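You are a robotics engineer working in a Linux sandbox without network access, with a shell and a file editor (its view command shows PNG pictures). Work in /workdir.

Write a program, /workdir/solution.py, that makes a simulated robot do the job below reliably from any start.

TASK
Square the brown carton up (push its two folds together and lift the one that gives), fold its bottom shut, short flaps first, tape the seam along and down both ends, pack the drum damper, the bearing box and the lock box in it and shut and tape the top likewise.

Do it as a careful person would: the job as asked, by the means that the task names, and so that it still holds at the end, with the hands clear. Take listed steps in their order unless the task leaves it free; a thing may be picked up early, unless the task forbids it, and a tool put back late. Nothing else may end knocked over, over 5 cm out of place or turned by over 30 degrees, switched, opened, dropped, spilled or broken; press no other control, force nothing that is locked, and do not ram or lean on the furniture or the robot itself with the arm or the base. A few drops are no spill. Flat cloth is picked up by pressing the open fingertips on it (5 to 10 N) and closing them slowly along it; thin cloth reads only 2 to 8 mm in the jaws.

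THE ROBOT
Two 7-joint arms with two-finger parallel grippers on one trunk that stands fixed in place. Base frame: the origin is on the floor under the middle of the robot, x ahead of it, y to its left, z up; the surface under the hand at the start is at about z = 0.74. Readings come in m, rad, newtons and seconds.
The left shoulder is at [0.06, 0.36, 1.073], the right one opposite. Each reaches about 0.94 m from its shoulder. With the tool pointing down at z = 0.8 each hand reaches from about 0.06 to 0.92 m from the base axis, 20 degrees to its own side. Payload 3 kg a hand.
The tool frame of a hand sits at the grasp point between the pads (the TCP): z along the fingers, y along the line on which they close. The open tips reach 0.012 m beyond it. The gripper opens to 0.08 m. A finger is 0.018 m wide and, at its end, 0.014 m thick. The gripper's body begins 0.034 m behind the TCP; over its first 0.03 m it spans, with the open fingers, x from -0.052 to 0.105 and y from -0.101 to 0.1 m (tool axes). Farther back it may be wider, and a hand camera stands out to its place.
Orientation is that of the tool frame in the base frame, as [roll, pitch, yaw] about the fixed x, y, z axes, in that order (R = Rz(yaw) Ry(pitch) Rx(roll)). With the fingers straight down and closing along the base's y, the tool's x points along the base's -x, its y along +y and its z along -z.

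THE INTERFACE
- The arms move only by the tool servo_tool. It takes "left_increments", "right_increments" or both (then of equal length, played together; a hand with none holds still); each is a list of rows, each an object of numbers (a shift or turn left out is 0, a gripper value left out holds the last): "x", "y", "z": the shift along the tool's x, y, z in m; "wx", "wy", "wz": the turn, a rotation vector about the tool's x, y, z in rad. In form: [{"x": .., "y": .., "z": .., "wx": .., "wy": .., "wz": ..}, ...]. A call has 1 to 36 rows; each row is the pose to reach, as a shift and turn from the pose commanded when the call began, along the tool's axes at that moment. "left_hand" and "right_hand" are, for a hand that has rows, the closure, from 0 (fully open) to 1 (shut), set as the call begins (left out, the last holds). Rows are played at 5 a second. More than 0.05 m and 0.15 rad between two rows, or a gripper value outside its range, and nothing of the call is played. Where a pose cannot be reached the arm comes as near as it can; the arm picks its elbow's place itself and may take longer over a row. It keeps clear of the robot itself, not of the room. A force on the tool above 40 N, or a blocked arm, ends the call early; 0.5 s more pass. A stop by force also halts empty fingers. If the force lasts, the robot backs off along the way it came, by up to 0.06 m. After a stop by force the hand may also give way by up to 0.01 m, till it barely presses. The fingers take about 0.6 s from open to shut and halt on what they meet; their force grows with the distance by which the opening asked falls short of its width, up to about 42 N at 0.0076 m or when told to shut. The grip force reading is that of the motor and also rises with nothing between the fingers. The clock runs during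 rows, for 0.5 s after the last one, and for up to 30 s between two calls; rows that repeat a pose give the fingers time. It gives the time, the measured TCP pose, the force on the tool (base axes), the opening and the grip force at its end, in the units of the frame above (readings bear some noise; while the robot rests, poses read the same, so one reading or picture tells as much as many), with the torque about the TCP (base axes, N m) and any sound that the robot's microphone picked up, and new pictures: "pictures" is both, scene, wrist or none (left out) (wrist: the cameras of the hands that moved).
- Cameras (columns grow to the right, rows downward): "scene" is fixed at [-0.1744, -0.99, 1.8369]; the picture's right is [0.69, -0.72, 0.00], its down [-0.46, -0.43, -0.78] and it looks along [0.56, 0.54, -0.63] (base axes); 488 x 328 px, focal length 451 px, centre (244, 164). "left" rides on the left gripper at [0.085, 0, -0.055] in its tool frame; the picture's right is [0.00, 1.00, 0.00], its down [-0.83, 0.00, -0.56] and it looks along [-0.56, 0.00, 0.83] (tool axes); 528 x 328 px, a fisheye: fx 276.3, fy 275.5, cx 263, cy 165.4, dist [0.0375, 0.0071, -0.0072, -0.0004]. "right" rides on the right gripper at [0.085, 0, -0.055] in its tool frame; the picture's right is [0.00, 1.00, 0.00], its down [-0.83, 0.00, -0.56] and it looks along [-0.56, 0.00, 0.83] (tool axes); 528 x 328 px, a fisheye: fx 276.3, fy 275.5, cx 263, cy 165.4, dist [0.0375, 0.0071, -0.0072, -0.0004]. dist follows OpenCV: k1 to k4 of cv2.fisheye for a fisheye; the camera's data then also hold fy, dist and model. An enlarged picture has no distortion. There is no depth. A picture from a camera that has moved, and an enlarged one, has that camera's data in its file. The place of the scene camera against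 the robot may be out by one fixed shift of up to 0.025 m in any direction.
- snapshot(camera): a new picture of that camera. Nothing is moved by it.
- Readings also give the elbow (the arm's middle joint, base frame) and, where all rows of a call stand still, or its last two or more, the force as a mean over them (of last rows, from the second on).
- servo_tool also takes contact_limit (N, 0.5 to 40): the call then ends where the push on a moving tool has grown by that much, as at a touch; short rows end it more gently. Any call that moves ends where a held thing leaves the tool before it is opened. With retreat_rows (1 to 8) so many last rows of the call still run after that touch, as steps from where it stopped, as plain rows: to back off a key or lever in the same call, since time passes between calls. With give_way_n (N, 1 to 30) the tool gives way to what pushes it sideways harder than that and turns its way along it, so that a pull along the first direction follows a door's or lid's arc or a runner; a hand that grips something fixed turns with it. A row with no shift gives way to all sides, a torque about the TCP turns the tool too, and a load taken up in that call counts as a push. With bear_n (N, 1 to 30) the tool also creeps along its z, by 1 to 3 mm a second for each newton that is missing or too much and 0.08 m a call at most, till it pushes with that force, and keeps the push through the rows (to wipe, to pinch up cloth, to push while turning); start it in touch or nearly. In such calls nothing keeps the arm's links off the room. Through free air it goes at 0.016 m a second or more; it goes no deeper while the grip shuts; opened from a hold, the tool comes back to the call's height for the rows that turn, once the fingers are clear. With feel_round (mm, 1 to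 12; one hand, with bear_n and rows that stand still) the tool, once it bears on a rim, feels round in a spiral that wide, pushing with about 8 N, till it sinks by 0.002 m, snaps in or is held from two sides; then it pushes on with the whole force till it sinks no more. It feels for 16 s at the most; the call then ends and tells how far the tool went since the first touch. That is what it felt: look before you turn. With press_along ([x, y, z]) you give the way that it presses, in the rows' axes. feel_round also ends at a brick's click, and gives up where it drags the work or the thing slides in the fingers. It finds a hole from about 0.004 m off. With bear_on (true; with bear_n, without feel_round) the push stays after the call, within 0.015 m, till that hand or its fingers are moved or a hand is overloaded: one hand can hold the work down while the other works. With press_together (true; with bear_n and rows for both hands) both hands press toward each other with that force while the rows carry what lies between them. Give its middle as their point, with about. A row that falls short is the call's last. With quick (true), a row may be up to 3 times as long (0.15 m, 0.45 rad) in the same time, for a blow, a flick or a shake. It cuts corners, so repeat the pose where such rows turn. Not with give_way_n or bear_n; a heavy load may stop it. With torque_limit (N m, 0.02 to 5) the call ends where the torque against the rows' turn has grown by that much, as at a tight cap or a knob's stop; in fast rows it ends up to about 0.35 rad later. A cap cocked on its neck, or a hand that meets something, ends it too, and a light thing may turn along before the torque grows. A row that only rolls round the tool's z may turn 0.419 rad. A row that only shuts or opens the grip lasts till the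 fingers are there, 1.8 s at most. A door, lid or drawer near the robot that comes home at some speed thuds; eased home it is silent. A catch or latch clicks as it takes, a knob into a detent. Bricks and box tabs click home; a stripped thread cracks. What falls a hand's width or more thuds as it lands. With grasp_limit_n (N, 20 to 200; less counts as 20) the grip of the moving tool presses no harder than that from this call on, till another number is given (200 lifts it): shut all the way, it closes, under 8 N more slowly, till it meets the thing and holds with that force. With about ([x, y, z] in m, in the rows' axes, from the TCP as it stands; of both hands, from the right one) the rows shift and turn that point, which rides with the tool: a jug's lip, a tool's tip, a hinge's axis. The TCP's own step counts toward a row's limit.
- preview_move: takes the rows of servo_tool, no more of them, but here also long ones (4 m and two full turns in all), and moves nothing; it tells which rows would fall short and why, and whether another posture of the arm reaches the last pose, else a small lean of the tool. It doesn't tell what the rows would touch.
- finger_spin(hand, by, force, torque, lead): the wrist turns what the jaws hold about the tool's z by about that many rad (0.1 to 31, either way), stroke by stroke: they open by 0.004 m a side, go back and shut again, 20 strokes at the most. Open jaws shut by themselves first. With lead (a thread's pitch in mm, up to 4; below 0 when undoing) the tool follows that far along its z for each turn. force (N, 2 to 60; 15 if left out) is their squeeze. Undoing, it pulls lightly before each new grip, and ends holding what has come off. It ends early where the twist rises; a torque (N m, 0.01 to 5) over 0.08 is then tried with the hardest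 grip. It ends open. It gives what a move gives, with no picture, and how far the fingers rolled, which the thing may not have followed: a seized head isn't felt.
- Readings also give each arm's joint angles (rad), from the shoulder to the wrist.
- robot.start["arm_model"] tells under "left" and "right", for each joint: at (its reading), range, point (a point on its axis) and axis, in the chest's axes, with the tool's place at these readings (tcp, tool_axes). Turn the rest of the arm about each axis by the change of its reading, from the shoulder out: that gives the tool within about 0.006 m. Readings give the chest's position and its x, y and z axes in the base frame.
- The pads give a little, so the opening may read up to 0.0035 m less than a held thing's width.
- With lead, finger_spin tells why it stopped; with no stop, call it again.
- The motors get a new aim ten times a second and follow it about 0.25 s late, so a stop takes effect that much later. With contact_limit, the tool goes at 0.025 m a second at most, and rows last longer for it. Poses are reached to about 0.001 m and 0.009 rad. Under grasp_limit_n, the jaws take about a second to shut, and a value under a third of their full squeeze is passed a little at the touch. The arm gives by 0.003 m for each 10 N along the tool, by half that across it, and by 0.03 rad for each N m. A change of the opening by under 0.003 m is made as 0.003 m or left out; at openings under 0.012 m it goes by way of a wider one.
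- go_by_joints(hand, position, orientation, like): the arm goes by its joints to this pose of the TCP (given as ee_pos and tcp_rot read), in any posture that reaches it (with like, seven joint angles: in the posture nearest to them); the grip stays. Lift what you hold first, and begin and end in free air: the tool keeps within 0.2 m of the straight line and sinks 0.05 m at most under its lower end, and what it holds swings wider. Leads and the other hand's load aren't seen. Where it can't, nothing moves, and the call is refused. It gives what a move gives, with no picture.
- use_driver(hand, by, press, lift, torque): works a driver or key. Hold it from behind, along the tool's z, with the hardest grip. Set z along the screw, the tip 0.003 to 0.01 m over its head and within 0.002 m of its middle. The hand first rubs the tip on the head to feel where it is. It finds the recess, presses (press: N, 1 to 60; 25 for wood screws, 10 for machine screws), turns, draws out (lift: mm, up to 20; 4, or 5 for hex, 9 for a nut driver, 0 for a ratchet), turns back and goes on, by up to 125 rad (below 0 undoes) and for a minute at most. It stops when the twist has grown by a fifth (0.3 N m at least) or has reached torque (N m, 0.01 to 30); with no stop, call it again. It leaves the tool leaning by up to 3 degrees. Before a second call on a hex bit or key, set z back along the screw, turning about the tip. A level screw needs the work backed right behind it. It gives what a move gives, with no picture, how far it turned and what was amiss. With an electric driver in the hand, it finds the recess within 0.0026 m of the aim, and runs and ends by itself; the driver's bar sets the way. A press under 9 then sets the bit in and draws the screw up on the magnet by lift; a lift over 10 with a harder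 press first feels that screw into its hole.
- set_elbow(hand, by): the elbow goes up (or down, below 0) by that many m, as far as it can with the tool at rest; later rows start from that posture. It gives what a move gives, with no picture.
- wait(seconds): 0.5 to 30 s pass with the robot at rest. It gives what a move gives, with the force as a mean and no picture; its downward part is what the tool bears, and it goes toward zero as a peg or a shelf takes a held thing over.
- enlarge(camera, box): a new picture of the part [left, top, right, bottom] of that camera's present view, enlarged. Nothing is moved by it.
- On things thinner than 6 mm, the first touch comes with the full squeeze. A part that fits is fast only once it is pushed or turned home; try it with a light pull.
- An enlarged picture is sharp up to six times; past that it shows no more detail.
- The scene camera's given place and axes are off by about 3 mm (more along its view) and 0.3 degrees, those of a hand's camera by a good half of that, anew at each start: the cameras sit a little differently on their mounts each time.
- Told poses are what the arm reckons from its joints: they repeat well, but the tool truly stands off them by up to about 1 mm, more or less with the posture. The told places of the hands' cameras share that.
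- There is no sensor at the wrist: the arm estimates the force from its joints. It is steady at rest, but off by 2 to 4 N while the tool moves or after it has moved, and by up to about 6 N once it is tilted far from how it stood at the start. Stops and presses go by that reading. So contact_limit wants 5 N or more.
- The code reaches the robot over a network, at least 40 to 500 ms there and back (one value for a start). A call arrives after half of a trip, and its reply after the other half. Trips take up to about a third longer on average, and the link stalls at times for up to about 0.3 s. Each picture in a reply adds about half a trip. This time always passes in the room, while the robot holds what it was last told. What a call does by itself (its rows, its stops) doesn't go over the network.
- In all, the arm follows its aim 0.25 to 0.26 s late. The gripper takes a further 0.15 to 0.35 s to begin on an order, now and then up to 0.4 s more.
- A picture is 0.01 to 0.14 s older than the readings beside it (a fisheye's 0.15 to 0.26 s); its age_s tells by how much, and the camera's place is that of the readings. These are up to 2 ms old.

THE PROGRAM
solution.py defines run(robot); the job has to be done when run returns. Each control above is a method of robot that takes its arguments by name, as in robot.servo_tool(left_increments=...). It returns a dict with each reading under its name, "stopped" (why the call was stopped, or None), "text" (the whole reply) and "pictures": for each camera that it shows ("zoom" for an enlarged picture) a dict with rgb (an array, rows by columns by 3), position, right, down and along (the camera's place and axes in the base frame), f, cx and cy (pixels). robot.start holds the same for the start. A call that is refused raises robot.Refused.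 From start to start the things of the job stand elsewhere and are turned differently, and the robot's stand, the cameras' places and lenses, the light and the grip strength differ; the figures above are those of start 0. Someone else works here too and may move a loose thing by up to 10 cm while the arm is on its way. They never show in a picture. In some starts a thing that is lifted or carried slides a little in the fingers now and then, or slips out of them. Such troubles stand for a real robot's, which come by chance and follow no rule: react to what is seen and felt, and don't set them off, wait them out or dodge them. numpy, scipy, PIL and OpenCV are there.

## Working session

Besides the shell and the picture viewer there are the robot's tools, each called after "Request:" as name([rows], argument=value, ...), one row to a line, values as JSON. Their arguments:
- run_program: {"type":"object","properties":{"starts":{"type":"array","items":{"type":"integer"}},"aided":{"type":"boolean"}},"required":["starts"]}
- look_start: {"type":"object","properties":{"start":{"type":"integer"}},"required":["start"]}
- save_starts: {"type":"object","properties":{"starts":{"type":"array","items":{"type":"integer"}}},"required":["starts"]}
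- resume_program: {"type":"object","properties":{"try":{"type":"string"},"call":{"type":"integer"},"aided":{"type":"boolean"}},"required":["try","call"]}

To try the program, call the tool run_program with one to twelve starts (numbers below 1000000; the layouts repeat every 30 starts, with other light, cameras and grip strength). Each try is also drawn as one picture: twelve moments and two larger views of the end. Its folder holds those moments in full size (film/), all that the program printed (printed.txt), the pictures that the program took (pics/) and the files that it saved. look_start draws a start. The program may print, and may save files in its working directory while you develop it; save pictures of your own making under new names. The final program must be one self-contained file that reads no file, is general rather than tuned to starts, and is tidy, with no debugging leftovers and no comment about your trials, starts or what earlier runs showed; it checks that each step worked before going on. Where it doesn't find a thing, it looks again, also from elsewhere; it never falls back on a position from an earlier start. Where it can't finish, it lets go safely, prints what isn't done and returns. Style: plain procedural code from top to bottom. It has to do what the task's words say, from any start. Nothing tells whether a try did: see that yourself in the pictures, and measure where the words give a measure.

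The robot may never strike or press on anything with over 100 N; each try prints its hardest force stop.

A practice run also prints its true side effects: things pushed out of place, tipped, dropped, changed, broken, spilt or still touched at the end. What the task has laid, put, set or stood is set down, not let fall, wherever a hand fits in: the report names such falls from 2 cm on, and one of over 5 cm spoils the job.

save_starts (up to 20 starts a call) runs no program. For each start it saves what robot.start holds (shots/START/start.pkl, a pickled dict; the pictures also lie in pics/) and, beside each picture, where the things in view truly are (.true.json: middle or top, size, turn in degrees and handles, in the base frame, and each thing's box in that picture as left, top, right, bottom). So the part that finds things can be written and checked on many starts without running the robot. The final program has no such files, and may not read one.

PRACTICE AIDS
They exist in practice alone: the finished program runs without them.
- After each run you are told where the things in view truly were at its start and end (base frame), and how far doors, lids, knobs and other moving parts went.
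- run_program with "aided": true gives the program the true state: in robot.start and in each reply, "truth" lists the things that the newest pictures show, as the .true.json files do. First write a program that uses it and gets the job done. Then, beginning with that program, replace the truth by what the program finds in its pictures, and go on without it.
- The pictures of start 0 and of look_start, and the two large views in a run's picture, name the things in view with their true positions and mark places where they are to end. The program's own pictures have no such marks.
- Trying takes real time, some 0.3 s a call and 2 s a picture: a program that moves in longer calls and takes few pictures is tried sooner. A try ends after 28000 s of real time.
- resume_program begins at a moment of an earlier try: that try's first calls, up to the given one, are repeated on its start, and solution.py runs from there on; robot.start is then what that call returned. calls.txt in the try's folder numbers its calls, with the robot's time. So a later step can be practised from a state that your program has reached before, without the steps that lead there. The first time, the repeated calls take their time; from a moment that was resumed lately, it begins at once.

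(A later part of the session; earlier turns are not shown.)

```bash
cd /workdir && wc -l p1_base.py p2_see.py p3_job.py && ls
```

```text
  267 p1_base.py
  277 p2_see.py
  898 p3_job.py
 1442 total
aid.py
brief.sh
dbg.py
e0.txt
e1.py
e1.txt
e10.py
e11.py
e12.py
e13.py
e14.py
e15.py
e16.py
e17.py
e18.py
e19.py
e2.py
e3.py
e4.py
e5.py
e6.py
e7.py
e8.py
e9.py
ev.py
evp.py
fake.py
final_v1.py
gun.py
kin.py
lib.py
m.png
mk.sh
mk2.sh
mk3.py
mkx.py
mont.py
ov.py
p1_base.py
p2_old.py
p2_see.py
p3_job.py
p3_job_047.py
p3_job_048b.py
pics
runs
shots
solution.py
start0
t1.py
t2.py
v
vis.py
x1.py
x2.py
x3.py
x4.py
x5.py
```

```bash
cd /workdir && cat p1_base.py
```

```text
"""Square up a flat carton, shut and tape its bottom, pack three parts, shut and tape its top.

Lengths are in m and angles in degrees. Poses are 4 x 4 matrices in the base frame.
"""
import re
from contextlib import suppress
from types import SimpleNamespace

import cv2
import numpy as np
from scipy.spatial.transform import Rotation

X, Y, Z = np.eye(3)
HANDS = ("left", "right")
SIDE = {"left": 1, "right": -1}
TABLE = 0.74

# The carton: inner length and width, wall height, flap length, board thickness.
LENGTH, WIDTH, WALL, FLAP, BOARD = 0.21, 0.15, 0.101, 0.076, 0.0035

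DAMPER, BEARING, LOCK = "drum damper", "bearing box", "lock box"
PARTS = {DAMPER: (0.166, 0.026, 0.027), BEARING: (0.056, 0.056, 0.024), LOCK: (0.09, 0.05, 0.038)}

# The tape gun's frame lies on the table under its middle, x toward its roller.
GUN_HANDLE = 0.022
GUN_GRIP = np.array([-0.041, -0.017, 0.029])
GUN_ROLLER = np.array([0.141, -0.0505, 0.029])

S = SimpleNamespace()  # the robot, its last reply, the commanded poses and what has been seen


class NotDone(Exception):
    """A step could not be finished."""


def must(worked, trouble):
    if not worked:
        raise NotDone(trouble)


# ---------------------------------------------------------------- geometry

def unit(v):
    return np.asarray(v, float) / np.linalg.norm(v)


def sin(angle):
    return np.sin(np.radians(angle))


def cos(angle):
    return np.cos(np.radians(angle))


def wrap(angle, period=360):
    return (angle + period / 2) % period - period / 2


def bearing_of(v):
    return np.degrees(np.arctan2(v[1], v[0]))


def rot(axis, angle):
    return Rotation.from_rotvec(unit(axis) * np.radians(angle)).as_matrix()


def pose(place=(0, 0, 0), axes=np.eye(3)):
    T = np.eye(4)
    T[:3, :3], T[:3, 3] = axes, place
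    return T


def on_table(x, y, yaw=0):
    return pose([x, y, TABLE], rot(Z, yaw))


def inv(T):
    return pose(-T[:3, :3].T @ T[:3, 3], T[:3, :3].T)


def at(T, points):
    return np.asarray(points, float) @ T[:3, :3].T + T[:3, 3]


def shifted(T, shift):
    return pose(T[:3, 3] + shift, T[:3, :3])


def raised(T, height):
    return shifted(T, Z * height)


def turn_between(A, B):
    return Rotation.from_matrix(A[:3, :3].T @ B[:3, :3]).as_rotvec()


def apart(A, B):
    return np.linalg.norm(A[:3, 3] - B[:3, 3]), np.degrees(np.linalg.norm(turn_between(A, B)))


def blend(A, B, s):
    turn = Rotation.from_rotvec(s * turn_between(A, B)).as_matrix()
    return pose(A[:3, 3] + s * (B[:3, 3] - A[:3, 3]), A[:3, :3] @ turn)


def corners(low, high):
    return np.array([(x, y, z) for x in (low[0], high[0]) for y in (low[1], high[1]) for z in (low[2], high[2])])


def downward(heading, tilt=0):
    """Tool axes with the fingers down, the camera toward heading and the wrist leaning away from it by tilt."""
    return rot(Z, heading) @ rot(Y, -tilt) @ np.diag([1.0, -1.0, -1.0])


def fingertip(place, axes, edge):
    """The tool pose that puts a fingertip edge at place: +1 is the camera's side, -1 the other."""
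    return pose(place, axes) @ pose([-0.008 * edge, 0, -0.012])


def shoulder(hand):
    return np.array([0.06, 0.36 * SIDE[hand], 1.073])


def azimuth(hand, T):
    return bearing_of(at(T, [0, 0, -0.21]) - shoulder(hand))


def wrist_roll(hand, T):
    """About how far the last joint is turned at T; it has room from -209 to 119."""
    x, y = T[:3, 0], T[:3, 1]
    return wrap(SIDE[hand] * (bearing_of([x[0] - y[1], x[1] + y[0]]) - azimuth(hand, T)) - 135) - 45


def heading_of(hand, T):
    """The camera's heading, counted within the range that the wrist can roll through."""
    return azimuth(hand, T) + SIDE[hand] * (wrist_roll(hand, T) + 180)


def in_reach(hand, T, stretch=0.695):
    """Whether the arm gets to T with room left in its wrist and no more stretch than that from shoulder to wrist."""
    x, y, z = at(inv(T), shoulder(hand))
    out = (at(T, [0, 0, -0.21]) - shoulder(hand))[:2]
    lean = np.degrees(np.arcsin(T[:2, 2] @ unit(out)))
    return np.hypot(np.hypot(x, y) - 0.088, z + 0.21) < stretch and -190 < wrist_roll(hand, T) < 90 and lean < 150 * np.linalg.norm(out) - 46


# ---------------------------------------------------------------- moving

def reading(hand, name):
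    return np.array(S.reply[f"{hand}_{name}"])


def measured(hand):
    return pose(reading(hand, "ee_pos"), Rotation.from_euler("xyz", reading(hand, "tcp_rot")).as_matrix())


def jaws(hand):
    return float(reading(hand, "gripper_width"))


def row_to(start, T):
    values = [*at(inv(start), T[:3, 3]), *turn_between(start, T)]
    return dict(zip(("x", "y", "z", "wx", "wy", "wz"), map(float, values)))


def rows_through(ways, step, turn):
    """Poses at most step and turn apart that take each hand through its way, all hands in time with each other."""
    legs = max(map(len, ways.values()))
    ways = {hand: [S.aim[hand]] + way + [way[-1]] * (legs - len(way)) for hand, way in ways.items()}
    rows = []
    for i in range(legs):
        count = max(1, int(np.ceil(max(np.max(np.divide(apart(way[i], way[i + 1]), (step, turn))) for way in ways.values()))))
        rows += [{hand: blend(way[i], way[i + 1], (k + 1) / count) for hand, way in ways.items()} for k in range(count)]
    return rows


def play(rows, options):
    """Play the rows in one call. Returns whether all hands got to the last one. A stop also ends the push of a resting hand."""
    increments = {f"{hand}_increments": [row_to(S.aim[hand], row[hand]) for row in rows] for hand in rows[0]}
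    S.reply = S.robot.servo_tool(**increments, **options)
    S.sounds += re.findall(r"\b(?:rip|snap)\b", S.reply["text"])
    if S.reply["stopped"]:
        S.aim = {hand: measured(hand) for hand in HANDS}
        return False
    arrived = True
    for hand, T in rows[-1].items():
        distance, angle = apart(T, measured(hand))
        short = distance > 0.005 + 0.0006 * np.linalg.norm(reading(hand, "contact_force")) or angle > 5
        S.aim[hand] = measured(hand) if short else T
        arrived = arrived and not short
    return arrived


def move(left=None, right=None, step=0.04, turn=8.0, rest=0, opening=None, **options):
    """Take the hands through their poses together. Returns whether they went all the way.

    A single row at which the arms would come too near each other is left out.
    """
    ways = {hand: way if isinstance(way, list) else [way] for hand, way in zip(HANDS, (left, right)) if way is not None}
    for hand, width in (opening or {}).items():
        ways.setdefault(hand, [S.aim[hand]])
        options[f"{hand}_hand"] = float(np.clip(1 - width / 0.08, 0, 1))
    rows, left_out, S.sounds = rows_through(ways, step, turn), 0, []
    rows += rows[-1:] * rest
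    while rows:
        if play(rows[:36], options):
            rows = rows[36:]
            continue
        near = re.search(r"row (\d+): the arm would meet", S.reply["text"])
        if not near or left_out == 3:
            return False
        rows, left_out = rows[int(near[1]):] or rows[-1:], left_out + 1
        rows = rows_through({hand: [row[hand] for row in rows] for hand in ways}, 0.045, 8.2)
    return True


def go(left=None, right=None, **options):
    must(move(left, right, **options), f"a hand was held up ({S.reply['stopped'] or 'it fell short'})")


def set_jaws(hand, width):
    move(opening={hand: width}, rest=4)
    return jaws(hand)


def way_to(hand, T, start=None):
    """Poses on a straight line to T that roll the wrist round the side where it has room."""
    start = S.aim[hand] if start is None else start
    first, last = heading_of(hand, start), heading_of(hand, T)
    A, B = start @ pose(axes=rot(Z, first)), T @ pose(axes=rot(Z, last))
    return [blend(A, B, s) @ pose(axes=rot(Z, -first - s * (last - first))) for s in np.linspace(0, 1, 7)[1:]]


def travel(left=None, right=None, **options):
    """Take the hands through free air; an arm that runs out of room in a joint changes its posture and goes on."""
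    goals = {hand: T for hand, T in zip(HANDS, (left, right)) if T is not None}
    if not move(**{hand: way_to(hand, T) for hand, T in goals.items()}, **options):
        must(not S.reply["stopped"], f"a hand was held up ({S.reply['stopped']})")
        straighten(goals)
        go(**{hand: way_to(hand, T) for hand, T in goals.items()}, **options)


def lift_to(height, hands=HANDS):
    """Draw the hands straight up, if they are lower."""
    ways = {hand: raised(S.aim[hand], height - S.aim[hand][2, 3]) for hand in hands if S.aim[hand][2, 3] < height - 0.005}
    if ways:
        move(**ways)


def back_off():
    """Draw both hands back from whatever they bear on, and up."""
    move(*(raised(S.aim[hand] @ pose([0, 0, -0.04]), 0.03) for hand in HANDS))
    lift_to(1.05)


def straighten(hands=HANDS):
    """Bring the arms back to their plain posture, in which all joints have room. The hands must be in free air."""
    for hand in hands:
        joints, T = reading(hand, "joint angles"), S.aim[hand]
        if abs(joints[2]) > 0.35 or abs(joints[4]) > 1.6:
            plain = np.radians([-SIDE[hand] * azimuth(hand, T), 20, 0, 105, 0, 55, wrist_roll(hand, T)])
            with suppress(S.robot.Refused):
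                S.reply = S.robot.go_by_joints(hand=hand, position=T[:3, 3].tolist(), like=plain.tolist(),
                                               orientation=Rotation.from_matrix(T[:3, :3]).as_euler("xyz").tolist())
                S.aim[hand] = measured(hand)
```

```bash
cd /workdir && cat p2_see.py
```

```text
# ---------------------------------------------------------------- seeing

# A hand's camera in the tool frame: its place and the way it looks.
CAMERA_PLACE, CAMERA_VIEW = np.array([0.085, 0, -0.055]), np.array([-0.56, 0, 0.83])
KEY_COLOUR = {DAMPER: "red", BEARING: "blue", LOCK: "yellow"}


def plane(xs, ys, z):
    return np.stack(np.broadcast_arrays(np.reshape(xs, (-1, 1)), np.reshape(ys, (1, -1)), z), axis=-1)


def sample(picture, points):
    """A fisheye picture's tones at a grid of points; NaN where they are out of view or behind the open fingers."""
    x, y, z = np.moveaxis((points - picture["position"]) @ np.array([picture["right"], picture["down"], picture["along"]]).T, -1, 0)
    angle = np.arctan2(np.hypot(x, y), z)
    scale = angle * np.polyval([*picture["dist"][::-1], 1], angle ** 2) / (np.hypot(x, y) + 1e-9)
    right, down = np.float32(x * scale), np.float32(y * scale)
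    tones = cv2.remap(picture["tones"], np.float32(picture["cx"] - 0.5 + picture["f"] * right), np.float32(picture["cy"] - 0.5 + picture["fy"] * down),
                      cv2.INTER_LINEAR, borderValue=(np.nan,) * 3)
    tones[(down > 0.21) & (abs(right) > 0.32) & (abs(right) < 0.36 + 0.85 * down) | (down > 0.55) | (angle > 1.2)] = np.nan
    return tones


def rays(picture, pixels):
    """The directions, in the base frame, in which a fisheye picture sees the pixels (column, row)."""
    lens = np.array([[picture["f"], 0, picture["cx"] - 0.5], [0, picture["fy"], picture["cy"] - 0.5], [0, 0, 1]])
    flat = cv2.fisheye.undistortPoints(np.asarray(pixels, float).reshape(-1, 1, 2), lens, np.array(picture["dist"], float))[:, 0]
    return flat @ np.array([picture["right"], picture["down"]]) + picture["along"]


def with_tones(picture):
    """Add the logarithms of red / green, green / blue and brightness, each against that of the grey table."""
    red, green, blue = np.moveaxis(np.log(cv2.GaussianBlur(np.float32(picture["rgb"]), (0, 0), 0.6) + 3), -1, 0)
    picture["tones"] = np.dstack([red - green, green - blue, green])
    table = sample(picture, plane(np.arange(0.58, 0.87, 0.01), np.arange(-0.7, 0.4, 0.01), TABLE)).reshape(-1, 3)
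    table = table[np.abs(table[:, :2]).max(axis=1) < 0.17]
    picture["tones"] -= np.median(table if len(table) else np.zeros((1, 3)), axis=0).astype(np.float32)
    return picture


def look(hands=HANDS):
    """Pictures from the resting hands. Each camera's place is tied to its tool's pose, since the moves go by that."""
    S.reply = S.robot.wait(seconds=0.5)
    pictures = [dict(S.robot.snapshot(camera=hand)["pictures"][hand]) for hand in hands]
    for hand, picture in zip(hands, pictures):
        picture["position"] = picture["position"] + np.clip(at(measured(hand), CAMERA_PLACE) - picture["position"], -0.003, 0.003)
    return [with_tones(picture) for picture in pictures]


def evidence(tones, colour):
    """From 1 where the tones surely are of that colour to -1 where they are not; 0 where nothing is seen."""
    warm, yellow, bright = np.moveaxis(tones, -1, 0)
    margins = {"card": [yellow - 0.17, warm - 0.06, 0.6 - warm, 1.0 - yellow],
               "tape": [yellow - 0.52, warm - 0.28, 0.62 - warm],
               "red": [warm - 0.42, warm - yellow - 0.15],
               "gun": [warm - 0.25, warm + yellow - 0.5],
               "blue": [-yellow - 0.2, -warm - 0.13],
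               "yellow": [yellow - 0.55, yellow - 2.8 * warm - 0.05],
               "white": [0.2 - np.hypot(warm, yellow), (bright - 0.35) / 2],
               "table": [0.09 - np.hypot(warm, yellow), (0.5 - abs(bright)) / 2],
               "part": [np.maximum(np.maximum(abs(yellow) - 0.2, warm - 0.3), (bright - 0.5) / 2)]}[colour]
    return np.float32(np.nan_to_num(np.clip(np.min(margins, axis=0) / 0.08, -1, 1)))


def spots(pictures, colour, height, least):
    """Where the patches of a colour with at least so many pixels lie if they are at that height, the largest first."""
    found = []
    for picture in pictures:
        _, _, stats, middles = cv2.connectedComponentsWithStats(np.uint8(evidence(picture["tones"], colour) > 0))
        for area, middle in zip(stats[1:, cv2.CC_STAT_AREA], middles[1:]):
            ray = rays(picture, middle)[0] if area >= least else Z
            if ray[2] < 0:
                found.append((area, picture["position"] + ray * (height - picture["position"][2]) / ray[2]))
    return [place for _, place in sorted(found, key=lambda entry: -entry[0])]


def fit(pictures, middle, radius, model, starts, steps):
    """Move a model near middle till its outline covers its colours best in the pictures.

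    The model turns values into convex pieces for each colour. Returns the values, their score and
    a quality up to 1 that tells how well the first colour fills its outline and ends at it.
    """
    views = []
    for picture in pictures:
        along, distance = unit(middle - picture["position"]), np.linalg.norm(middle - picture["position"])
        right = unit(np.cross(picture["down"], along))
        axes = np.array([right, np.cross(along, right), along])
        reach = np.tan(np.arcsin(min(radius / distance, 0.72)))
        half = int(min(550 * reach, 210))
        tones = sample(picture, picture["position"] + plane(*[np.linspace(-reach, reach, 2 * half + 1)] * 2, 1.0)[..., [1, 0, 2]] @ axes)
        views.append(SimpleNamespace(place=picture["position"], axes=axes, focal=half / reach, half=half, seen=~np.isnan(tones[..., 0]),
                                     area=(reach / half) ** 2, maps={colour: evidence(tones, colour) for colour in model(starts[0])}))

    def outline(view, pieces):
        mask = np.zeros(view.seen.shape, np.uint8)
        for piece in pieces:
            local = (piece - view.place) @ view.axes.T
            cv2.fillConvexPoly(mask, cv2.convexHull(np.int32(16 * (view.focal * local[:, :2] / local[:, 2:] + view.half) + 0.5)), 1, shift=4)
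        return mask

    def score(values):
        masks = [(view, colour, outline(view, pieces)) for colour, pieces in model(values).items() for view in views]
        return sum(cv2.mean(view.maps[colour], mask)[0] * cv2.countNonZero(mask) * view.area for view, colour, mask in masks)

    best = max(np.array(starts, float), key=score)
    top = score(best)
    for scale in (1, 0.5, 0.25, 0.12, 0.06, 0.03):
        for _ in range(12):
            before = top
            for step in np.diag(steps)[np.array(steps) > 0] * scale:
                for trial in (best + step, best - step):
                    gain = score(trial) - top
                    if gain > 0.0002 * abs(top):
                        best, top = trial, top + gain
                        break
            if top == before:
                break
    (colour, pieces), inside, around, whole = next(iter(model(best).items())), [], [], 0
    for view in views:
        mask = outline(view, pieces)
        inside += list(view.maps[colour][view.seen & (mask > 0)] > 0)
        around += list(view.maps[colour][view.seen & (cv2.dilate(mask, np.ones((25, 25))) > cv2.dilate(mask, np.ones((11, 11))))] < 0)
        whole = max(whole, np.sum(view.seen & (mask > 0)) / max(mask.sum(), 1))
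    return best, top, min(np.mean(inside), np.mean(around)) if whole > 0.5 and around else 0.0


def find(pictures, places, radius, model, period, enough):
    """Fit a model that lies on the table at one of the places, turned any way. Returns the best pose and its score."""
    def placed(values):
        return {colour: [at(on_table(*values), piece) for piece in pieces] for colour, pieces in model.items()}

    fits, tried = [(None, 0)], []
    for x, y, z in places:
        if 0.42 < x < 1.02 and -0.85 < y < 0.55 and len(tried) < 4 and all(np.hypot(x - a, y - b) > radius / 4 for a, b in tried):
            tried.append((x, y))
            starts = [(x + back * cos(yaw), y + back * sin(yaw), yaw) for yaw in range(0, period, 15) for back in (0, radius / 3)]
            values, score, quality = fit(pictures, np.array([x, y, z]), radius, placed, starts, (radius / 10, radius / 10, 10))
            if quality > enough:
                fits.append((on_table(*values), score * min(quality, 0.8)))
    return max(fits, key=lambda entry: entry[1])


def cylinder(start, end, radius):
    axis = unit(np.subtract(end, start))
    side = unit(np.cross(axis, Y))
    ring = np.array([radius * (side * cos(a) + np.cross(axis, side) * sin(a)) for a in range(0, 360, 20)])
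    return np.vstack([ring + start, ring + end])


def see_table(pictures):
    """Measure where the table's front and left edges are."""
    xs, ys = np.arange(0.4, 0.86, 0.005), np.arange(-0.7, 0.7, 0.005)
    bare = np.uint8(np.any([evidence(sample(picture, plane(xs, ys, TABLE)), "table") > 0 for picture in pictures], axis=0))
    _, labels, stats, _ = cv2.connectedComponentsWithStats(cv2.morphologyEx(bare, cv2.MORPH_OPEN, np.ones((5, 5))))
    must(len(stats) > 1, "the table is not to be seen")
    bare = labels == 1 + np.argmax(stats[1:, cv2.CC_STAT_AREA])
    S.edge = np.percentile(xs[np.argmax(bare[:, bare.any(axis=0)], axis=0)], 35)
    S.left_edge = np.median(ys[-1 - np.argmax(bare[bare.any(axis=1), ::-1], axis=1)])


def is_table(points):
    return points[:, 0].min() > S.edge and points[:, 1].max() < S.left_edge


def see_flat(pictures):
    """The pose of the flat carton's middle, with y toward its left fold."""
    half = np.array([WALL / 2 + FLAP, (LENGTH + WIDTH + BOARD) / 2])
    T = find(pictures, spots(pictures, "card", TABLE, 3000), 0.3, {"card": [corners((*-half, 0), (*half, 2.4 * BOARD))]}, 180, 0.8)[0]
    return T if T is None else on_table(*T[:2, 3], wrap(bearing_of(T[:3, 0]), 180))


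def see_gun(pictures):
    """The pose of the tape gun, if it lies with the red hub of its roll up."""
    handle, hub = corners((-0.15, -0.0275, 0.016), (-0.024, -0.0075, 0.043)), cylinder((0.038, 0.008, 0.053), (0.038, 0.008, 0.057), 0.036)
    model = {"gun": [handle, cylinder((0.038, 0.008, 0.005), (0.038, 0.008, 0.053), 0.054)], "red": [handle, hub]}
    return find(pictures, spots(pictures, "red", TABLE + 0.04, 150), 0.26, model, 360, 0.7)[0]


def without_others(picture, name):
    """The picture with the carton and the other boxes blanked out, since they may touch or hide the part."""
    tones = picture["tones"]
    others = cv2.morphologyEx(np.uint8(evidence(tones, "card") > 0), cv2.MORPH_OPEN, np.ones((11, 11)))
    for colour in {"blue", "yellow"} - {KEY_COLOUR[name]}:
        for patch in cv2.findContours(np.uint8(evidence(tones, colour) > 0), cv2.RETR_EXTERNAL, cv2.CHAIN_APPROX_SIMPLE)[0]:
            if len(patch) > 12:
                cv2.fillConvexPoly(others, cv2.convexHull(patch), 1)
    return dict(picture, tones=np.where(cv2.dilate(others, np.ones((3, 3)))[..., None], np.float32(np.nan), tones))


def see_part(pictures, name, near=None):
    """A part's pose and its size as it lies; the damper's x points toward its rod. A box that shows its label on top lies flat."""
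    length, width, height = PARTS[name]
    pictures = [without_others(picture, name) for picture in pictures]
    places = spots(pictures, KEY_COLOUR[name], TABLE + height / 2, 15)
    if name == DAMPER:
        body, ring = (cylinder((a, 0, 0.0135), (b, 0, 0.0135), 0.013) for a, b in ((-0.062, -0.002), (-0.002, 0.014)))
        eyes = [cylinder((x, 0, 0.008), (x, 0, 0.019), 0.011) for x in (-0.072, 0.072)]
        found = [(*find(pictures, places, 0.13, {"white": [body], "red": [ring], "part": eyes}, 360, 0.5), PARTS[name])]
    else:
        found, (likely, odds) = [], (PARTS[name], 1.04) if near is None else (near.size, 1.1)
        for size in [(length, width, height), (length, height, width)] + [(height, width, length)] * (length > width):
            box = corners((-size[0] / 2, -size[1] / 2, 0), (size[0] / 2, size[1] / 2, size[2]))
            T, score = find(pictures, places, 0.1, {"part": [box]}, 180, 0.5)
            top = plane(*(np.linspace(-0.3, 0.3, 7) * side for side in size[:2]), size[2])
            if size == PARTS[name] or T is not None and sum(evidence(sample(picture, at(T, top)), KEY_COLOUR[name]).mean() for picture in pictures) > 0.3:
                found.append((T, score * (odds if size == likely else 1), size))
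    T, _, size = max(found, key=lambda entry: entry[1])
    if T is None:
        return None
    if name != DAMPER and near is not None:
        yaw = bearing_of(near.pose[:3, 0])
        T = on_table(*T[:2, 3], yaw + wrap(bearing_of(T[:3, 0]) - yaw, 90 if size[0] == size[1] else 180))
    return SimpleNamespace(name=name, size=size, pose=T)


def panels(carton):
    """The corners of the carton's walls and flaps in its own frame: x along it, z toward the end being worked on."""
    result = []
    for out, along, half, span, low, upper in ((X, Y, LENGTH / 2, WIDTH / 2, BOARD, carton.short), (-X, Y, LENGTH / 2, WIDTH / 2, BOARD, carton.short),
                                               (Y, X, WIDTH / 2, LENGTH / 2, 0, carton.long[0]), (-Y, X, WIDTH / 2, LENGTH / 2, 0, carton.long[1])):
        height = WALL / 2 - low
        result.append(corners((half, -span, -height), (half + BOARD, span, height)) @ np.array([out, along, Z]))
        for up, angle in ((Z, upper), (-Z, carton.lower)):
            axes = np.array([out * cos(angle) + up * sin(angle), along, up * cos(angle) - out * sin(angle)])
            result.append(out * (half + BOARD / 2) + up * height + corners((-BOARD / 2, 0.002 - span, 0), (BOARD / 2, span - 0.002, FLAP)) @ axes)
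    return [panel + carton.shear * panel[:, 1:2] * X for panel in result]


def see_carton(pictures, guess):
    """The squared carton, lying on the same side as the guess: its pose, its shear and, if it stands, those upper flaps that have been bent."""
    def carton(values):
        x, y, turn, shear, short, *long = np.minimum(values, 90)
        return SimpleNamespace(pose=pose(guess.pose[:3, 3] + [x, y, 0], rot(Z, turn) @ guess.pose[:3, :3]), shear=shear, short=short, long=long, lower=guess.lower)

    def model(values):
        seen = carton(values)
        return {"card": list(at(seen.pose, panels(seen)))}

    bent = [32 * (angle != 0 and guess.pose[2, 2] > 0.9) for angle in (guess.short, *guess.long)]
    shifts = (0, -0.04, 0.04, -0.08, 0.08)
    starts = [(x, y, 0, guess.shear, guess.short, *guess.long) for x in shifts for y in shifts]
    values = fit(pictures, guess.pose[:3, 3], 0.28, model, starts, (0.02, 0.02, 8, 0, 0, 0, 0))[0]
    values, _, quality = fit(pictures, carton(values).pose[:3, 3], 0.21, model, [values], (0.008, 0.008, 4, 0.1, *bent))
    return carton(values) if quality > 0.75 else None


def see_inside(pictures, name):
    """Whether the part's colour shows through the carton's opening."""
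    opening = S.carton.pose @ pose([0, 0, WALL / 2])
    places = spots(pictures, KEY_COLOUR[name], opening[2, 3], 12)
    return any(np.all(np.abs(at(inv(opening), place)[:2]) < (LENGTH / 2, WIDTH / 2)) for place in places)


def see_tape(pictures):
    """Whether tape lies on both sides of the seam from end to end, and from there well down both end walls.

    The last two pictures are those of the near and the far end.
    """
    seam = plane(np.linspace(-0.1, 0.1, 41), (-0.012, 0.012), WALL / 2 + BOARD)
    legs = [plane(WALL / 2 - np.linspace(0.006, 0.046, 21), (-0.008, 0.008), end * (LENGTH / 2 + BOARD))[..., ::-1] for end in (-1, 1)]
    return all(np.any([evidence(sample(picture, at(S.carton.pose, points)), "tape") > 0 for picture in views], axis=0).mean() > 0.94
               for points, views in ((seam, pictures), (legs[0], pictures[-2:-1]), (legs[1], pictures[-1:])))


def see_slide(picture):
    """How far the held gun has slid toward its nose. At 0 its red handle still runs out of the top of the picture."""
    middle = round(picture["cx"])
    red, green, blue = np.median(picture["rgb"][:, middle - 10:middle + 10], axis=1).T
    is_handle = (red > 1.5 * np.maximum(green, blue) + 3) | (np.maximum(green, blue) < 14)
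    first = int(np.argmax(np.convolve(np.r_[is_handle, np.ones(20)], np.ones(20), "valid") > 17))
    if first < 5:
        return 0.0
    gun = measured("right") @ inv(GUN_HOLD)
    camera, ray = at(inv(gun), picture["position"]), rays(picture, [middle, first])[0] @ gun[:3, :3]
    return float(min(camera[0] + ray[0] * (0.012 - camera[2]) / ray[2] + 0.1535, 0.12))
```

```bash
cd /workdir && sed -n 1,450p p3_job.py
```

```text
# ---------------------------------------------------------------- looking round

def survey():
    """Look over the table from above, and again from other places while something is missing."""
    lift_to(1.0)
    found = {}
    for x, y in ((0.55, 0.0), (0.6, 0.12), (0.55, -0.14)):
        travel(pose([x, y + 0.2, 1.1], downward(180)), pose([x, y - 0.36, 1.1], downward(180)), opening={hand: 0.08 for hand in HANDS})
        pictures = look()
        see_table(pictures)
        seen = {"carton": see_flat(pictures), "tape gun": see_gun(pictures), **{name: see_part(pictures, name) for name in PARTS}}
        found.update({name: thing for name, thing in seen.items() if thing is not None})
        if len(found) == len(seen):
            break
    must(len(found) == len(seen), "not found: " + ", ".join(name for name in seen if name not in found))
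    S.flat, S.gun, S.parts = found["carton"], found["tape gun"], {name: found[name] for name in PARTS}
    S.spot = np.array([np.clip(S.edge + 0.115, 0.655, 0.67), np.clip(S.gun[1, 3] + 0.43, -0.08, -0.04)])


def viewing(hand, target, heading, tilt, distance):
    """A tool pose whose camera looks at target, leaning back further where the arm needs it."""
    for lean in (tilt, 30, 45):
        axes = downward(heading, lean)
        T = pose(target - axes @ (CAMERA_PLACE + distance * CAMERA_VIEW), axes)
        if in_reach(hand, T):
            return T
    return pose(target - unit(target - shoulder(hand) * [1, 1, 0] - Z * target[2]) * 0.2 + Z * 0.26, downward(180))


def standing_by(hand, out=0.19):
    return pose([S.spot[0] - 0.04, S.spot[1] + out * SIDE[hand], 1.1], downward(90 * SIDE[hand], -10))


def stand_by(hands=HANDS):
    """Take the hands to where they are clear of the carton and look at it from both sides."""
    travel(**{hand: standing_by(hand) for hand in hands}, opening={hand: 0.08 for hand in hands})
    straighten(hands)


def check_carton(trouble):
    """Measure the carton, which should be about where and as S.carton says."""
    stand_by()
    for shift in ([-0.08, 0, 0.04], None):
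        seen = see_carton(look(), S.carton)
        if seen is not None:
            S.carton = seen
            return seen
        must(shift is not None, trouble)
        go(*(shifted(S.aim[hand], shift) for hand in HANDS))


def rim():
    """The frame in the middle of the carton's upper opening, level with the long flaps' hinges."""
    return S.carton.pose @ pose([0, 0, WALL / 2])


# ---------------------------------------------------------------- the parts

PACKING_LEAN = 12


def hand_points(T, width):
    """Points on the outside of the hand at T, with the jaws that far open."""
    body = [(x, y, z) for x in (-0.02, 0.02) for y in np.linspace(-0.1, 0.1, 11) for z in (-0.034, -0.07, -0.11)]
    wrist = [(0.045 * cos(a), 0.045 * sin(a), z) for a in range(0, 360, 45) for z in (-0.11, -0.16, -0.21)]
    fingers = [(x, side * (width / 2 + y), z) for x in (-0.009, 0.009) for side in (-1, 1) for y, z in ((0.014, 0.012), (0.026, -0.025))]
    block, camera = corners((-0.053, -0.016, -0.08), (-0.03, 0.016, -0.043)), corners((0.08, -0.015, -0.084), (0.105, 0.015, -0.055))
    return at(T, np.vstack([body, wrist, fingers, block, camera]))


def clearance(points, things):
    """The least distance from the points to the boxes round the things."""
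    least = 1.0
    for thing in things:
        beyond = np.abs(at(inv(thing.pose), points) - Z * thing.size[2] / 2) - np.array(thing.size) / 2
        least = min(least, (np.linalg.norm(np.maximum(beyond, 0), axis=1) + np.minimum(beyond.max(axis=1), 0)).min())
    return least


def obstacles(name, standing):
    """The other parts and the carton: still flat, or standing on the work spot with its long flaps spread."""
    carton = SimpleNamespace(pose=S.flat, size=(WALL + 2 * FLAP, LENGTH + WIDTH, 2 * BOARD))
    if standing:
        carton = SimpleNamespace(pose=on_table(*S.spot), size=(LENGTH + 0.02, WIDTH + 2 * FLAP, WALL + FLAP))
    return [part for other, part in S.parts.items() if other != name] + [carton]


def on_end(part):
    return part.size[2] > 0.06


def grips(part, packing):
    """Tool poses for a part, in its own frame.

    The hand does not fit into the carton. So for packing a part is taken at one end with the hand
    leaning back: over the carton the hand leans forward, and the part's other end hangs down to the floor.
    A part that stands on its end is taken aslant, to be laid down. The last grips are askew, for a far
    part that leaves the wrist no room: it turns into the jaws as they shut.
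    """
    length, width, height = part.size
    if on_end(part):
        return [] if packing else [pose([0, 0, height - 0.015], downward(heading, -45)) for heading in (0, 90, 180, 270)]
    headings = (0, 90, 180, 270) if abs(length - width) < 0.002 else (0, 180)
    if packing:
        back, up = min(length / 2 - 0.006, 0.05), max(height - 0.007, 0.019)
        tilt = next((a for a in range(10, 42) if (length / 2 + back) * sin(a) + up * cos(a) > 0.063), 44) - PACKING_LEAN
        return [pose(axes=rot(Z, heading)) @ pose([-back, 0, up], downward(0, tilt)) for heading in (headings[:1] if part.name == DAMPER else headings)]
    middle, end = [-0.02 * (part.name == DAMPER), 0, max(height - 0.012, 0.02)], 0.03 if part.name == DAMPER else length / 2 - 0.008
    ways = [(0, 0, 0), (0, 0, 20), (0, 180, -20), (end / 2, 0, 25), (end / 2, 180, -25), (end, 0, 25), (end, 180, -25), (end, 0, 38)]
    ways += [(end, 180, -33), (end, 15, 38), (end, -15, 38)]
    return [pose(middle, rot(Z, heading)) @ pose([-back, 0, 0], downward(camera, tilt)) for back, camera, tilt in ways for heading in headings]


def opening_for(part):
    return min(part.size[1] + 0.022, 0.08)


def best_grip(hand, part, packing, things):
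    """The first of the grips within reach that has enough room round it, or the roomiest, and that room."""
    ways = grips(part, packing)
    ways = ([grip for grip in ways if in_reach(hand, part.pose @ grip)]
            or [grip for grip in ways if not packing and in_reach(hand, part.pose @ grip, 0.714)])
    rated = [(grip, min(clearance(hand_points(part.pose @ grip, opening_for(part)), things), 0.012)) for grip in ways]
    return max(rated, key=lambda pair: pair[1], default=(None, -0.03))


def footprint(part, margin=0.0):
    x, y = np.array(part.size[:2]) / 2 + margin
    return at(part.pose, [(a, b, 0.005) for a in np.linspace(-x, x, 7) for b in (-y, 0, y)])


def is_ready(part):
    """Whether the part lies left of where the carton is worked on, and so that it can be taken for packing."""
    return footprint(part)[:, 1].min() > S.spot[1] + 0.2 and best_grip("left", part, True, obstacles(part.name, True))[1] > 0.005


def free_place(hand, part, grip, standing):
    """The best place for the part to wait at; if the hand reaches none, one from which the left hand can take it on."""
    things, rated = obstacles(part.name, standing), []
    for x in np.arange(S.edge + 0.06, 0.86, 0.03):
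        for y in np.arange(S.spot[1] + 0.12, 0.5, 0.03):
            for yaw in (0, 45, 90):
                there = SimpleNamespace(name=part.name, size=part.size, pose=on_table(x, y, yaw))
                if is_table(footprint(there, 0.025)) and in_reach(hand, there.pose @ grip):
                    room = min(clearance(footprint(there), things) / 4, clearance(hand_points(there.pose @ grip, opening_for(part)), things), 0.012)
                    if room > 0.003:
                        rated.append((is_ready(there), room - 0.01 * np.hypot(x - 0.72, y - 0.3) - 1e-5 * yaw, there.pose))
    must(rated, f"there is no free place for the {part.name}")
    return max(rated, key=lambda entry: entry[:2])[2]


def search_part(name):
    """Look for a part all over the table."""
    lift_to(1.0)
    stand_by(["right"])
    for x, y, heading in ((0.55, 0.2, 180), (0.62, 0.36, 180), (0.62, 0.1, 90), (0.5, 0.05, 180)):
        travel(pose([x, y, 1.1], downward(heading)), opening={"left": 0.08})
        part = see_part(look(), name)
        if part is not None:
            S.parts[name] = part
            return
    raise NotDone(f"the {name} is not to be seen")


def pick_up(hand, name, packing, standing):
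    """Take a part, after a close look. Returns False if that has to be planned anew."""
    part = S.parts[name]
    grip = best_grip(hand, part, packing, obstacles(name, standing))[0]
    must(grip is not None, f"the {name} is out of reach")
    view = viewing(hand, part.pose[:3, 3], heading_of(hand, part.pose @ grip), 20, 0.26)
    if standing:
        travel(**{hand: raised(view, max(0, 0.99 - view[2, 3]))})
    travel(**{hand: view}, opening={hand: 0.08})
    straighten([hand])
    seen = see_part(look([hand]), name, part)
    if seen is None:
        search_part(name)
        return False
    S.parts[name] = seen
    distance, angle = apart(seen.pose, part.pose)
    if distance > 0.02 or angle > 12 or seen.size != part.size:
        return False
    T = seen.pose @ grip
    down = (move(**{hand: way_to(hand, raised(T, 0.09)) + [raised(T, 0.04)]}, opening={hand: opening_for(part)})
            and move(**{hand: T}, step=0.01, rest=1, contact_limit=12))
    held = set_jaws(hand, 0) if down else 0
    length, (width, height) = PARTS[name][0], sorted(PARTS[name][1:], key=lambda side: abs(side - held))
    if abs(width - held) < 0.006:
        grip = pose(grip[:3, 3], rot(Z, -wrap(bearing_of(grip[:3, 1]), 90)) @ grip[:3, :3])
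        grip = pose([0.015 - length / 2, 0, height / 2], downward(0, 45)) if on_end(seen) else grip
        seen.size = (length, width, height)
        S.held = SimpleNamespace(hand=hand, part=seen, grip=grip)
        return True
    set_jaws(hand, opening_for(part))
    search_part(name)
    return False


def still_held():
    if S.held is not None and (jaws(S.held.hand) < S.held.part.size[1] - 0.008 or "left the tool" in S.reply["text"]):
        S.held = None
    return S.held is not None


def set_down(place, height):
    """Carry the held part to a place at that height above it and lower it till it stands on the table."""
    hand, part, T = S.held.hand, S.held.part, place @ S.held.grip
    start = raised(S.aim[hand], max(0.03, T[2, 3] + height - S.aim[hand][2, 3]))
    there = move(**{hand: [start] + way_to(hand, raised(T, height), start)}, rest=1) and move(**{hand: raised(T, 0.015)})
    if still_held():
        must(there, f"the {part.name} could not be carried to its place")
        move(**{hand: raised(T, -0.001)}, step=0.003, rest=1, contact_limit=8)
    if still_held():
        set_jaws(hand, opening_for(part))
        part.pose, S.held = place, None
        lift_to(TABLE + max(height, 0.14), [hand])
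    else:
        search_part(part.name)


def make_ready(name, standing):
    """Move a part till it is ready; the right hand fetches what lies too far off for the left."""
    for _ in range(7):
        part = S.parts[name]
        if is_ready(part):
            return
        hand = "right" if best_grip("left", part, False, obstacles(name, standing))[0] is None else "left"
        other = HANDS[hand == "left"]
        travel(**{other: standing_by(other, 0.36)})
        if pick_up(hand, name, False, standing):
            set_down(free_place(hand, S.held.part, S.held.grip, standing), 0.055)
    raise NotDone(f"the {name} could not be moved aside")


def clear_work_spot():
    for name in sorted(PARTS, key=lambda name: S.parts[name].pose[1, 3]):
        make_ready(name, False)


# ---------------------------------------------------------------- squaring the carton up

def find_flat_carton():
    lift_to(0.95)
    for shift in ([0, 0, 0], [-0.06, 0, 0.03], [0.03, -0.1, 0]):
        travel(*(shifted(standing_by(hand, 0.2), np.add(shift, [0, -0.1, 0])) for hand in HANDS), opening={hand: 0.08 for hand in HANDS})
        straighten()
        S.flat = see_flat(look())
        if S.flat is not None:
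            return
    raise NotDone("the flat carton is not to be seen")


def pressing(hand, places):
    """Poses with shut fingers on the places, the wrist leaning toward the shoulder as far as the reach needs."""
    toward = unit(np.cross(Z, shoulder(hand) - places[0]))
    for lean in range(0, 30, 5):
        axes = rot(toward, lean) @ downward(90 * SIDE[hand])
        low = 0.009 * abs(axes[2, 0]) + 0.014 * abs(axes[2, 1])
        poses = [pose(place + Z * low, axes) @ pose([0, 0, -0.012]) for place in places]
        if all(in_reach(hand, raised(T, 0.06)) for T in poses):
            break
    return poses


def slide_flat_carton():
    """Press both hands on the flat carton and slide it to the work spot."""
    goal = on_table(S.spot[0], S.spot[1] - WIDTH / 2)
    for attempt in range(5):
        find_flat_carton()
        distance, angle = apart(S.flat, goal)
        if distance < 0.015 and angle < 4:
            return
        path = [blend(S.flat, goal, s) for s in np.linspace(0, 1, 9)]
        ways = {hand: pressing(hand, [at(T, [-0.035, 0.12 * SIDE[hand], 2 * BOARD]) for T in path]) for hand in HANDS}
        travel(**{hand: raised(ways[hand][0], 0.06) for hand in HANDS}, opening={hand: 0 for hand in HANDS})
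        if move(**{hand: raised(ways[hand][0], 0.012) for hand in HANDS}, step=0.02):
            depth = 0.003 + 0.001 * attempt
            if move(**{hand: raised(ways[hand][0], -depth) for hand in HANDS}, step=0.004, rest=2):
                move(**{hand: [raised(T, -depth) for T in ways[hand]] for hand in HANDS}, step=0.012, rest=2)
        move(*(raised(S.aim[hand], 0.03) for hand in HANDS), step=0.015)
    raise NotDone("the flat carton could not be slid to the work spot")


def lift_fold(heights, squeeze):
    """Push the folds together and lift the right one, then bend the walls past square so that they spring back to it."""
    fold = S.flat @ pose([0, (LENGTH + WIDTH) / 2, 0])
    level = {hand: 0.0 for hand in HANDS}

    def tip(hand, y, z, tilt):
        return fold @ fingertip([0, y, z + level[hand]], downward(90 * SIDE[hand], -tilt), -1)

    def beside(out, left, right):
        return tip("left", out, left, 9), tip("right", -LENGTH - WIDTH - out, right, 12)

    def on_arc(angles, push):
        """The left hand stops the near wall; the right one carries the far fold round its wall's hinge."""
        ways = [], []
        for angle in angles:
            inward = np.interp(angle, (10, 18, 28, 40, 80), (push, push - 0.004, 0.004, 0.002, 0.001))
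            radius = WIDTH - np.interp(angle, (70, 85), (0, 0.003))
            back = max(0, 0.036 - 0.065 * cos(angle) / sin(angle))
            ways[0].append(tip("left", back - inward, heights[0], 9))
            ways[1].append(tip("right", inward - LENGTH - radius * cos(angle), 0.004 + radius * sin(angle), np.interp(angle, (30, 90), (12, 24))))
        return ways

    def pushing():
        return (reading("left", "contact_force") - reading("right", "contact_force")) @ fold[:3, 1] / 2

    travel(*beside(0.015, 0.08, 0.08), opening={hand: 0.04 for hand in HANDS})
    go(*beside(0.012, 0.007, 0.008), step=0.015, rest=1)
    move(*beside(0.012, 0.001, 0.002), step=0.001, rest=3)
    for hand, low in zip(HANDS, (0.0028, 0.0037)):
        level[hand] = float(np.clip(at(measured(hand), [-0.008, 0, 0.012])[2] - TABLE - low, -0.002, 0.002))
    go(*beside(0.008, *heights), step=0.004, rest=1)
    opened = move(*beside(-0.008, *heights), step=0.004, rest=1) and move(*on_arc([10], squeeze), step=0.008, rest=2) and pushing() > 6
    opened = opened and move(*on_arc([18, 28], squeeze), step=0.008, rest=2) and pushing() < 20
    if not opened:
        move(*beside(-0.006, *heights), step=0.006)
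        move(*beside(0.015, *heights), step=0.006)
        return False
    go(*on_arc(range(40, 101, 10), squeeze), step=0.008, turn=3.5, rest=1)
    go([shifted(S.aim["left"], [0, 0.03, 0.01]), shifted(S.aim["left"], [0, 0.07, 0.15])])
    move(right=on_arc([110, 120, 128, 134], squeeze)[1], step=0.008, rest=30)
    go(right=on_arc([125, 115, 105, 95, 85, 75], squeeze)[1], step=0.01)
    go(right=shifted(S.aim["right"], [0, -0.04, 0.05]), step=0.02)
    lying = fold @ pose([0, -LENGTH / 2, WIDTH / 2 + BOARD], np.column_stack([Y, -Z, -X]))
    S.carton = SimpleNamespace(pose=lying, shear=0.05, short=0, long=[0, 0], lower=0)
    return True


def square_up():
    for heights, squeeze in (((0.0046, 0.0098), 0.012), ((0.0042, 0.009), 0.015), ((0.0052, 0.0106), 0.015), ((0.0038, 0.0082), 0.017)):
        slide_flat_carton()
        if lift_fold(heights, squeeze):
            must(abs(check_carton("the carton did not open").shear) < 0.3, "the carton does not stay square")
            return
    raise NotDone("the carton's folds do not give")


# ---------------------------------------------------------------- turning the carton

def lowest(C):
    return min(at(C, panel)[:, 2].min() for panel in panels(S.carton))


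def quarter_turn(hold, trouble):
    """Clamp the carton between the hands at hold (in its frame) and tip its top away from the robot."""
    C = S.carton.pose
    axis = np.argmax(np.abs(C[1, :3]))
    across = C[:3, axis] * np.sign(C[1, axis])
    half = (LENGTH, WIDTH)[axis] / 2 + BOARD
    start = pose(at(C, hold), rot(Z, bearing_of(across) - 90))
    carried = inv(start) @ C

    def clamp(frames, gap):
        return {hand: [T @ pose(axes=rot(Y, -38)) @ fingertip([0, SIDE[hand] * (half + gap), 0], downward(90 * SIDE[hand], -46), -1)
                       for T in frames] for hand in HANDS}

    path = []
    for s in np.linspace(0, 1, 13):
        T = blend(start, pose([*S.spot, 0]), s) @ pose(axes=rot(Y, 90 * s))
        path.append(raised(T, TABLE + 0.012 - lowest(T @ carried)))
    end = raised(path[-1], -0.012)
    above = clamp([raised(start, 0.09)], 0.06)
    travel(**{hand: above[hand][0] for hand in HANDS}, opening={hand: 0.045 for hand in HANDS})
    go(**clamp([start], 0.02))
    go(**clamp([start], -0.005), step=0.005, rest=2)
    go(**clamp(path, -0.005), step=0.02, rest=1)
    move(**clamp([raised(end, -0.002)], -0.005), step=0.004, rest=2)
    go(**clamp([end], 0.025), step=0.01)
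    go(**clamp([raised(end, 0.1) @ pose(axes=rot(Y, -45))], 0.06))
    S.carton.pose = end @ carried
    check_carton(trouble)


def carry_by_flap(goal):
    """Pinch the upright long flap on the carton's -y side with the right hand and slide the carton's rim to goal."""
    start, pinch = rim(), pose([0, -(WIDTH + BOARD) / 2, 0.064], downward(180))
    travel(right=raised(start @ pinch, 0.05), opening={"right": 0.04})
    go(right=start @ pinch, step=0.02)
    must(0.001 < set_jaws("right", 0) < 0.008, "the fingers missed the long flap")
    move(right=[raised(blend(start, goal, s), 0.001) @ pinch for s in np.linspace(0, 1, 10)] + [goal @ pinch], step=0.015, turn=6, rest=1)
    reached = S.aim["right"] @ inv(pinch)
    S.carton.pose = pose([*reached[:2, 3], S.carton.pose[2, 3]], rot(Z, bearing_of(reached[:3, 0])))
    set_jaws("right", 0.04)
    go(right=raised(S.aim["right"], 0.05))


def bring_to_spot(trouble):
    """Have the standing carton on the work spot with its length pointing away from the robot."""
    for _ in range(3):
        goal = pose([*S.spot, rim()[2, 3]])
        distance, angle = apart(rim(), goal)
        if distance < 0.015 and angle < 4:
            return
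        carry_by_flap(goal)
        check_carton(trouble)
    raise NotDone(trouble)


def turn_upright():
    """Two quarter turns take the carton from its open end onto its taped one."""
    quarter_turn([0, 0, 0.005], "the carton did not come to stand on its end")
    quarter_turn([0, 0, -0.022], "the carton did not come to stand on its bottom")
    S.carton = SimpleNamespace(pose=S.carton.pose @ pose(axes=rot(Y, 180)), shear=-S.carton.shear, short=0, long=[0, 0], lower=90)
    bring_to_spot("the upright carton could not be brought to the work spot")


# ---------------------------------------------------------------- the flaps

def on_flap(out, half, angle, radius):
    """The point on the outer face of the flap hinged at out * half, and that face's normal. 0 is upright, 90 shut."""
    along, normal = Z * cos(angle) - out * sin(angle), out * cos(angle) + Z * sin(angle)
    return out * half + along * radius + normal * BOARD, normal


def crease_short_flaps():
    """Bend both short flaps far in, so that they rest more than half shut. The carton's length lies across.

    The hands push along one line, since the carton, open at both ends, would otherwise be sheared flat.
    """
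    def tips(angles, out=0.0, up=0.0):
        ways = [], []
        for hand, way in zip(HANDS, ways):
            axes = rot(Y, 38 * SIDE[hand]) @ downward(90)
            for angle in angles:
                place, normal = on_flap(SIDE[hand] * X, LENGTH / 2, angle, np.interp(angle, (0, 60), (0.055, 0.04)))
                place = place + normal * (out + 0.012 * abs(normal @ axes[:, 1])) + [0, 0.03, up - BOARD]
                way.append(rim() @ pose(place, axes) @ pose([0, 0, -0.012]))
        return ways

    travel(*(way[0] for way in tips([0], 0.04, 0.05)), opening={hand: 0 for hand in HANDS})
    go(*tips([0], 0.012), step=0.02)
    go(*tips([0, 20, 40, 60, 80, 100, 115, 125]), step=0.008, rest=10)
    go(*tips([110, 90, 70, 55]), step=0.015)
    go(*tips([55], 0.07, 0.04))
    S.carton.short = 65


def press_short_flaps():
    """Hold both creased short flaps down with the right hand's open fingers."""
    hold = rim() @ pose([0, -0.042, 0.011], downward(-90))
    travel(right=raised(hold, 0.1), opening={"right": 0.08})
    go(right=raised(hold, 0.045))
    go(right=hold, step=0.008, rest=2)


def fold_short_flaps():
    """Fold both short flaps in at once; the right hand is left holding them down.
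```

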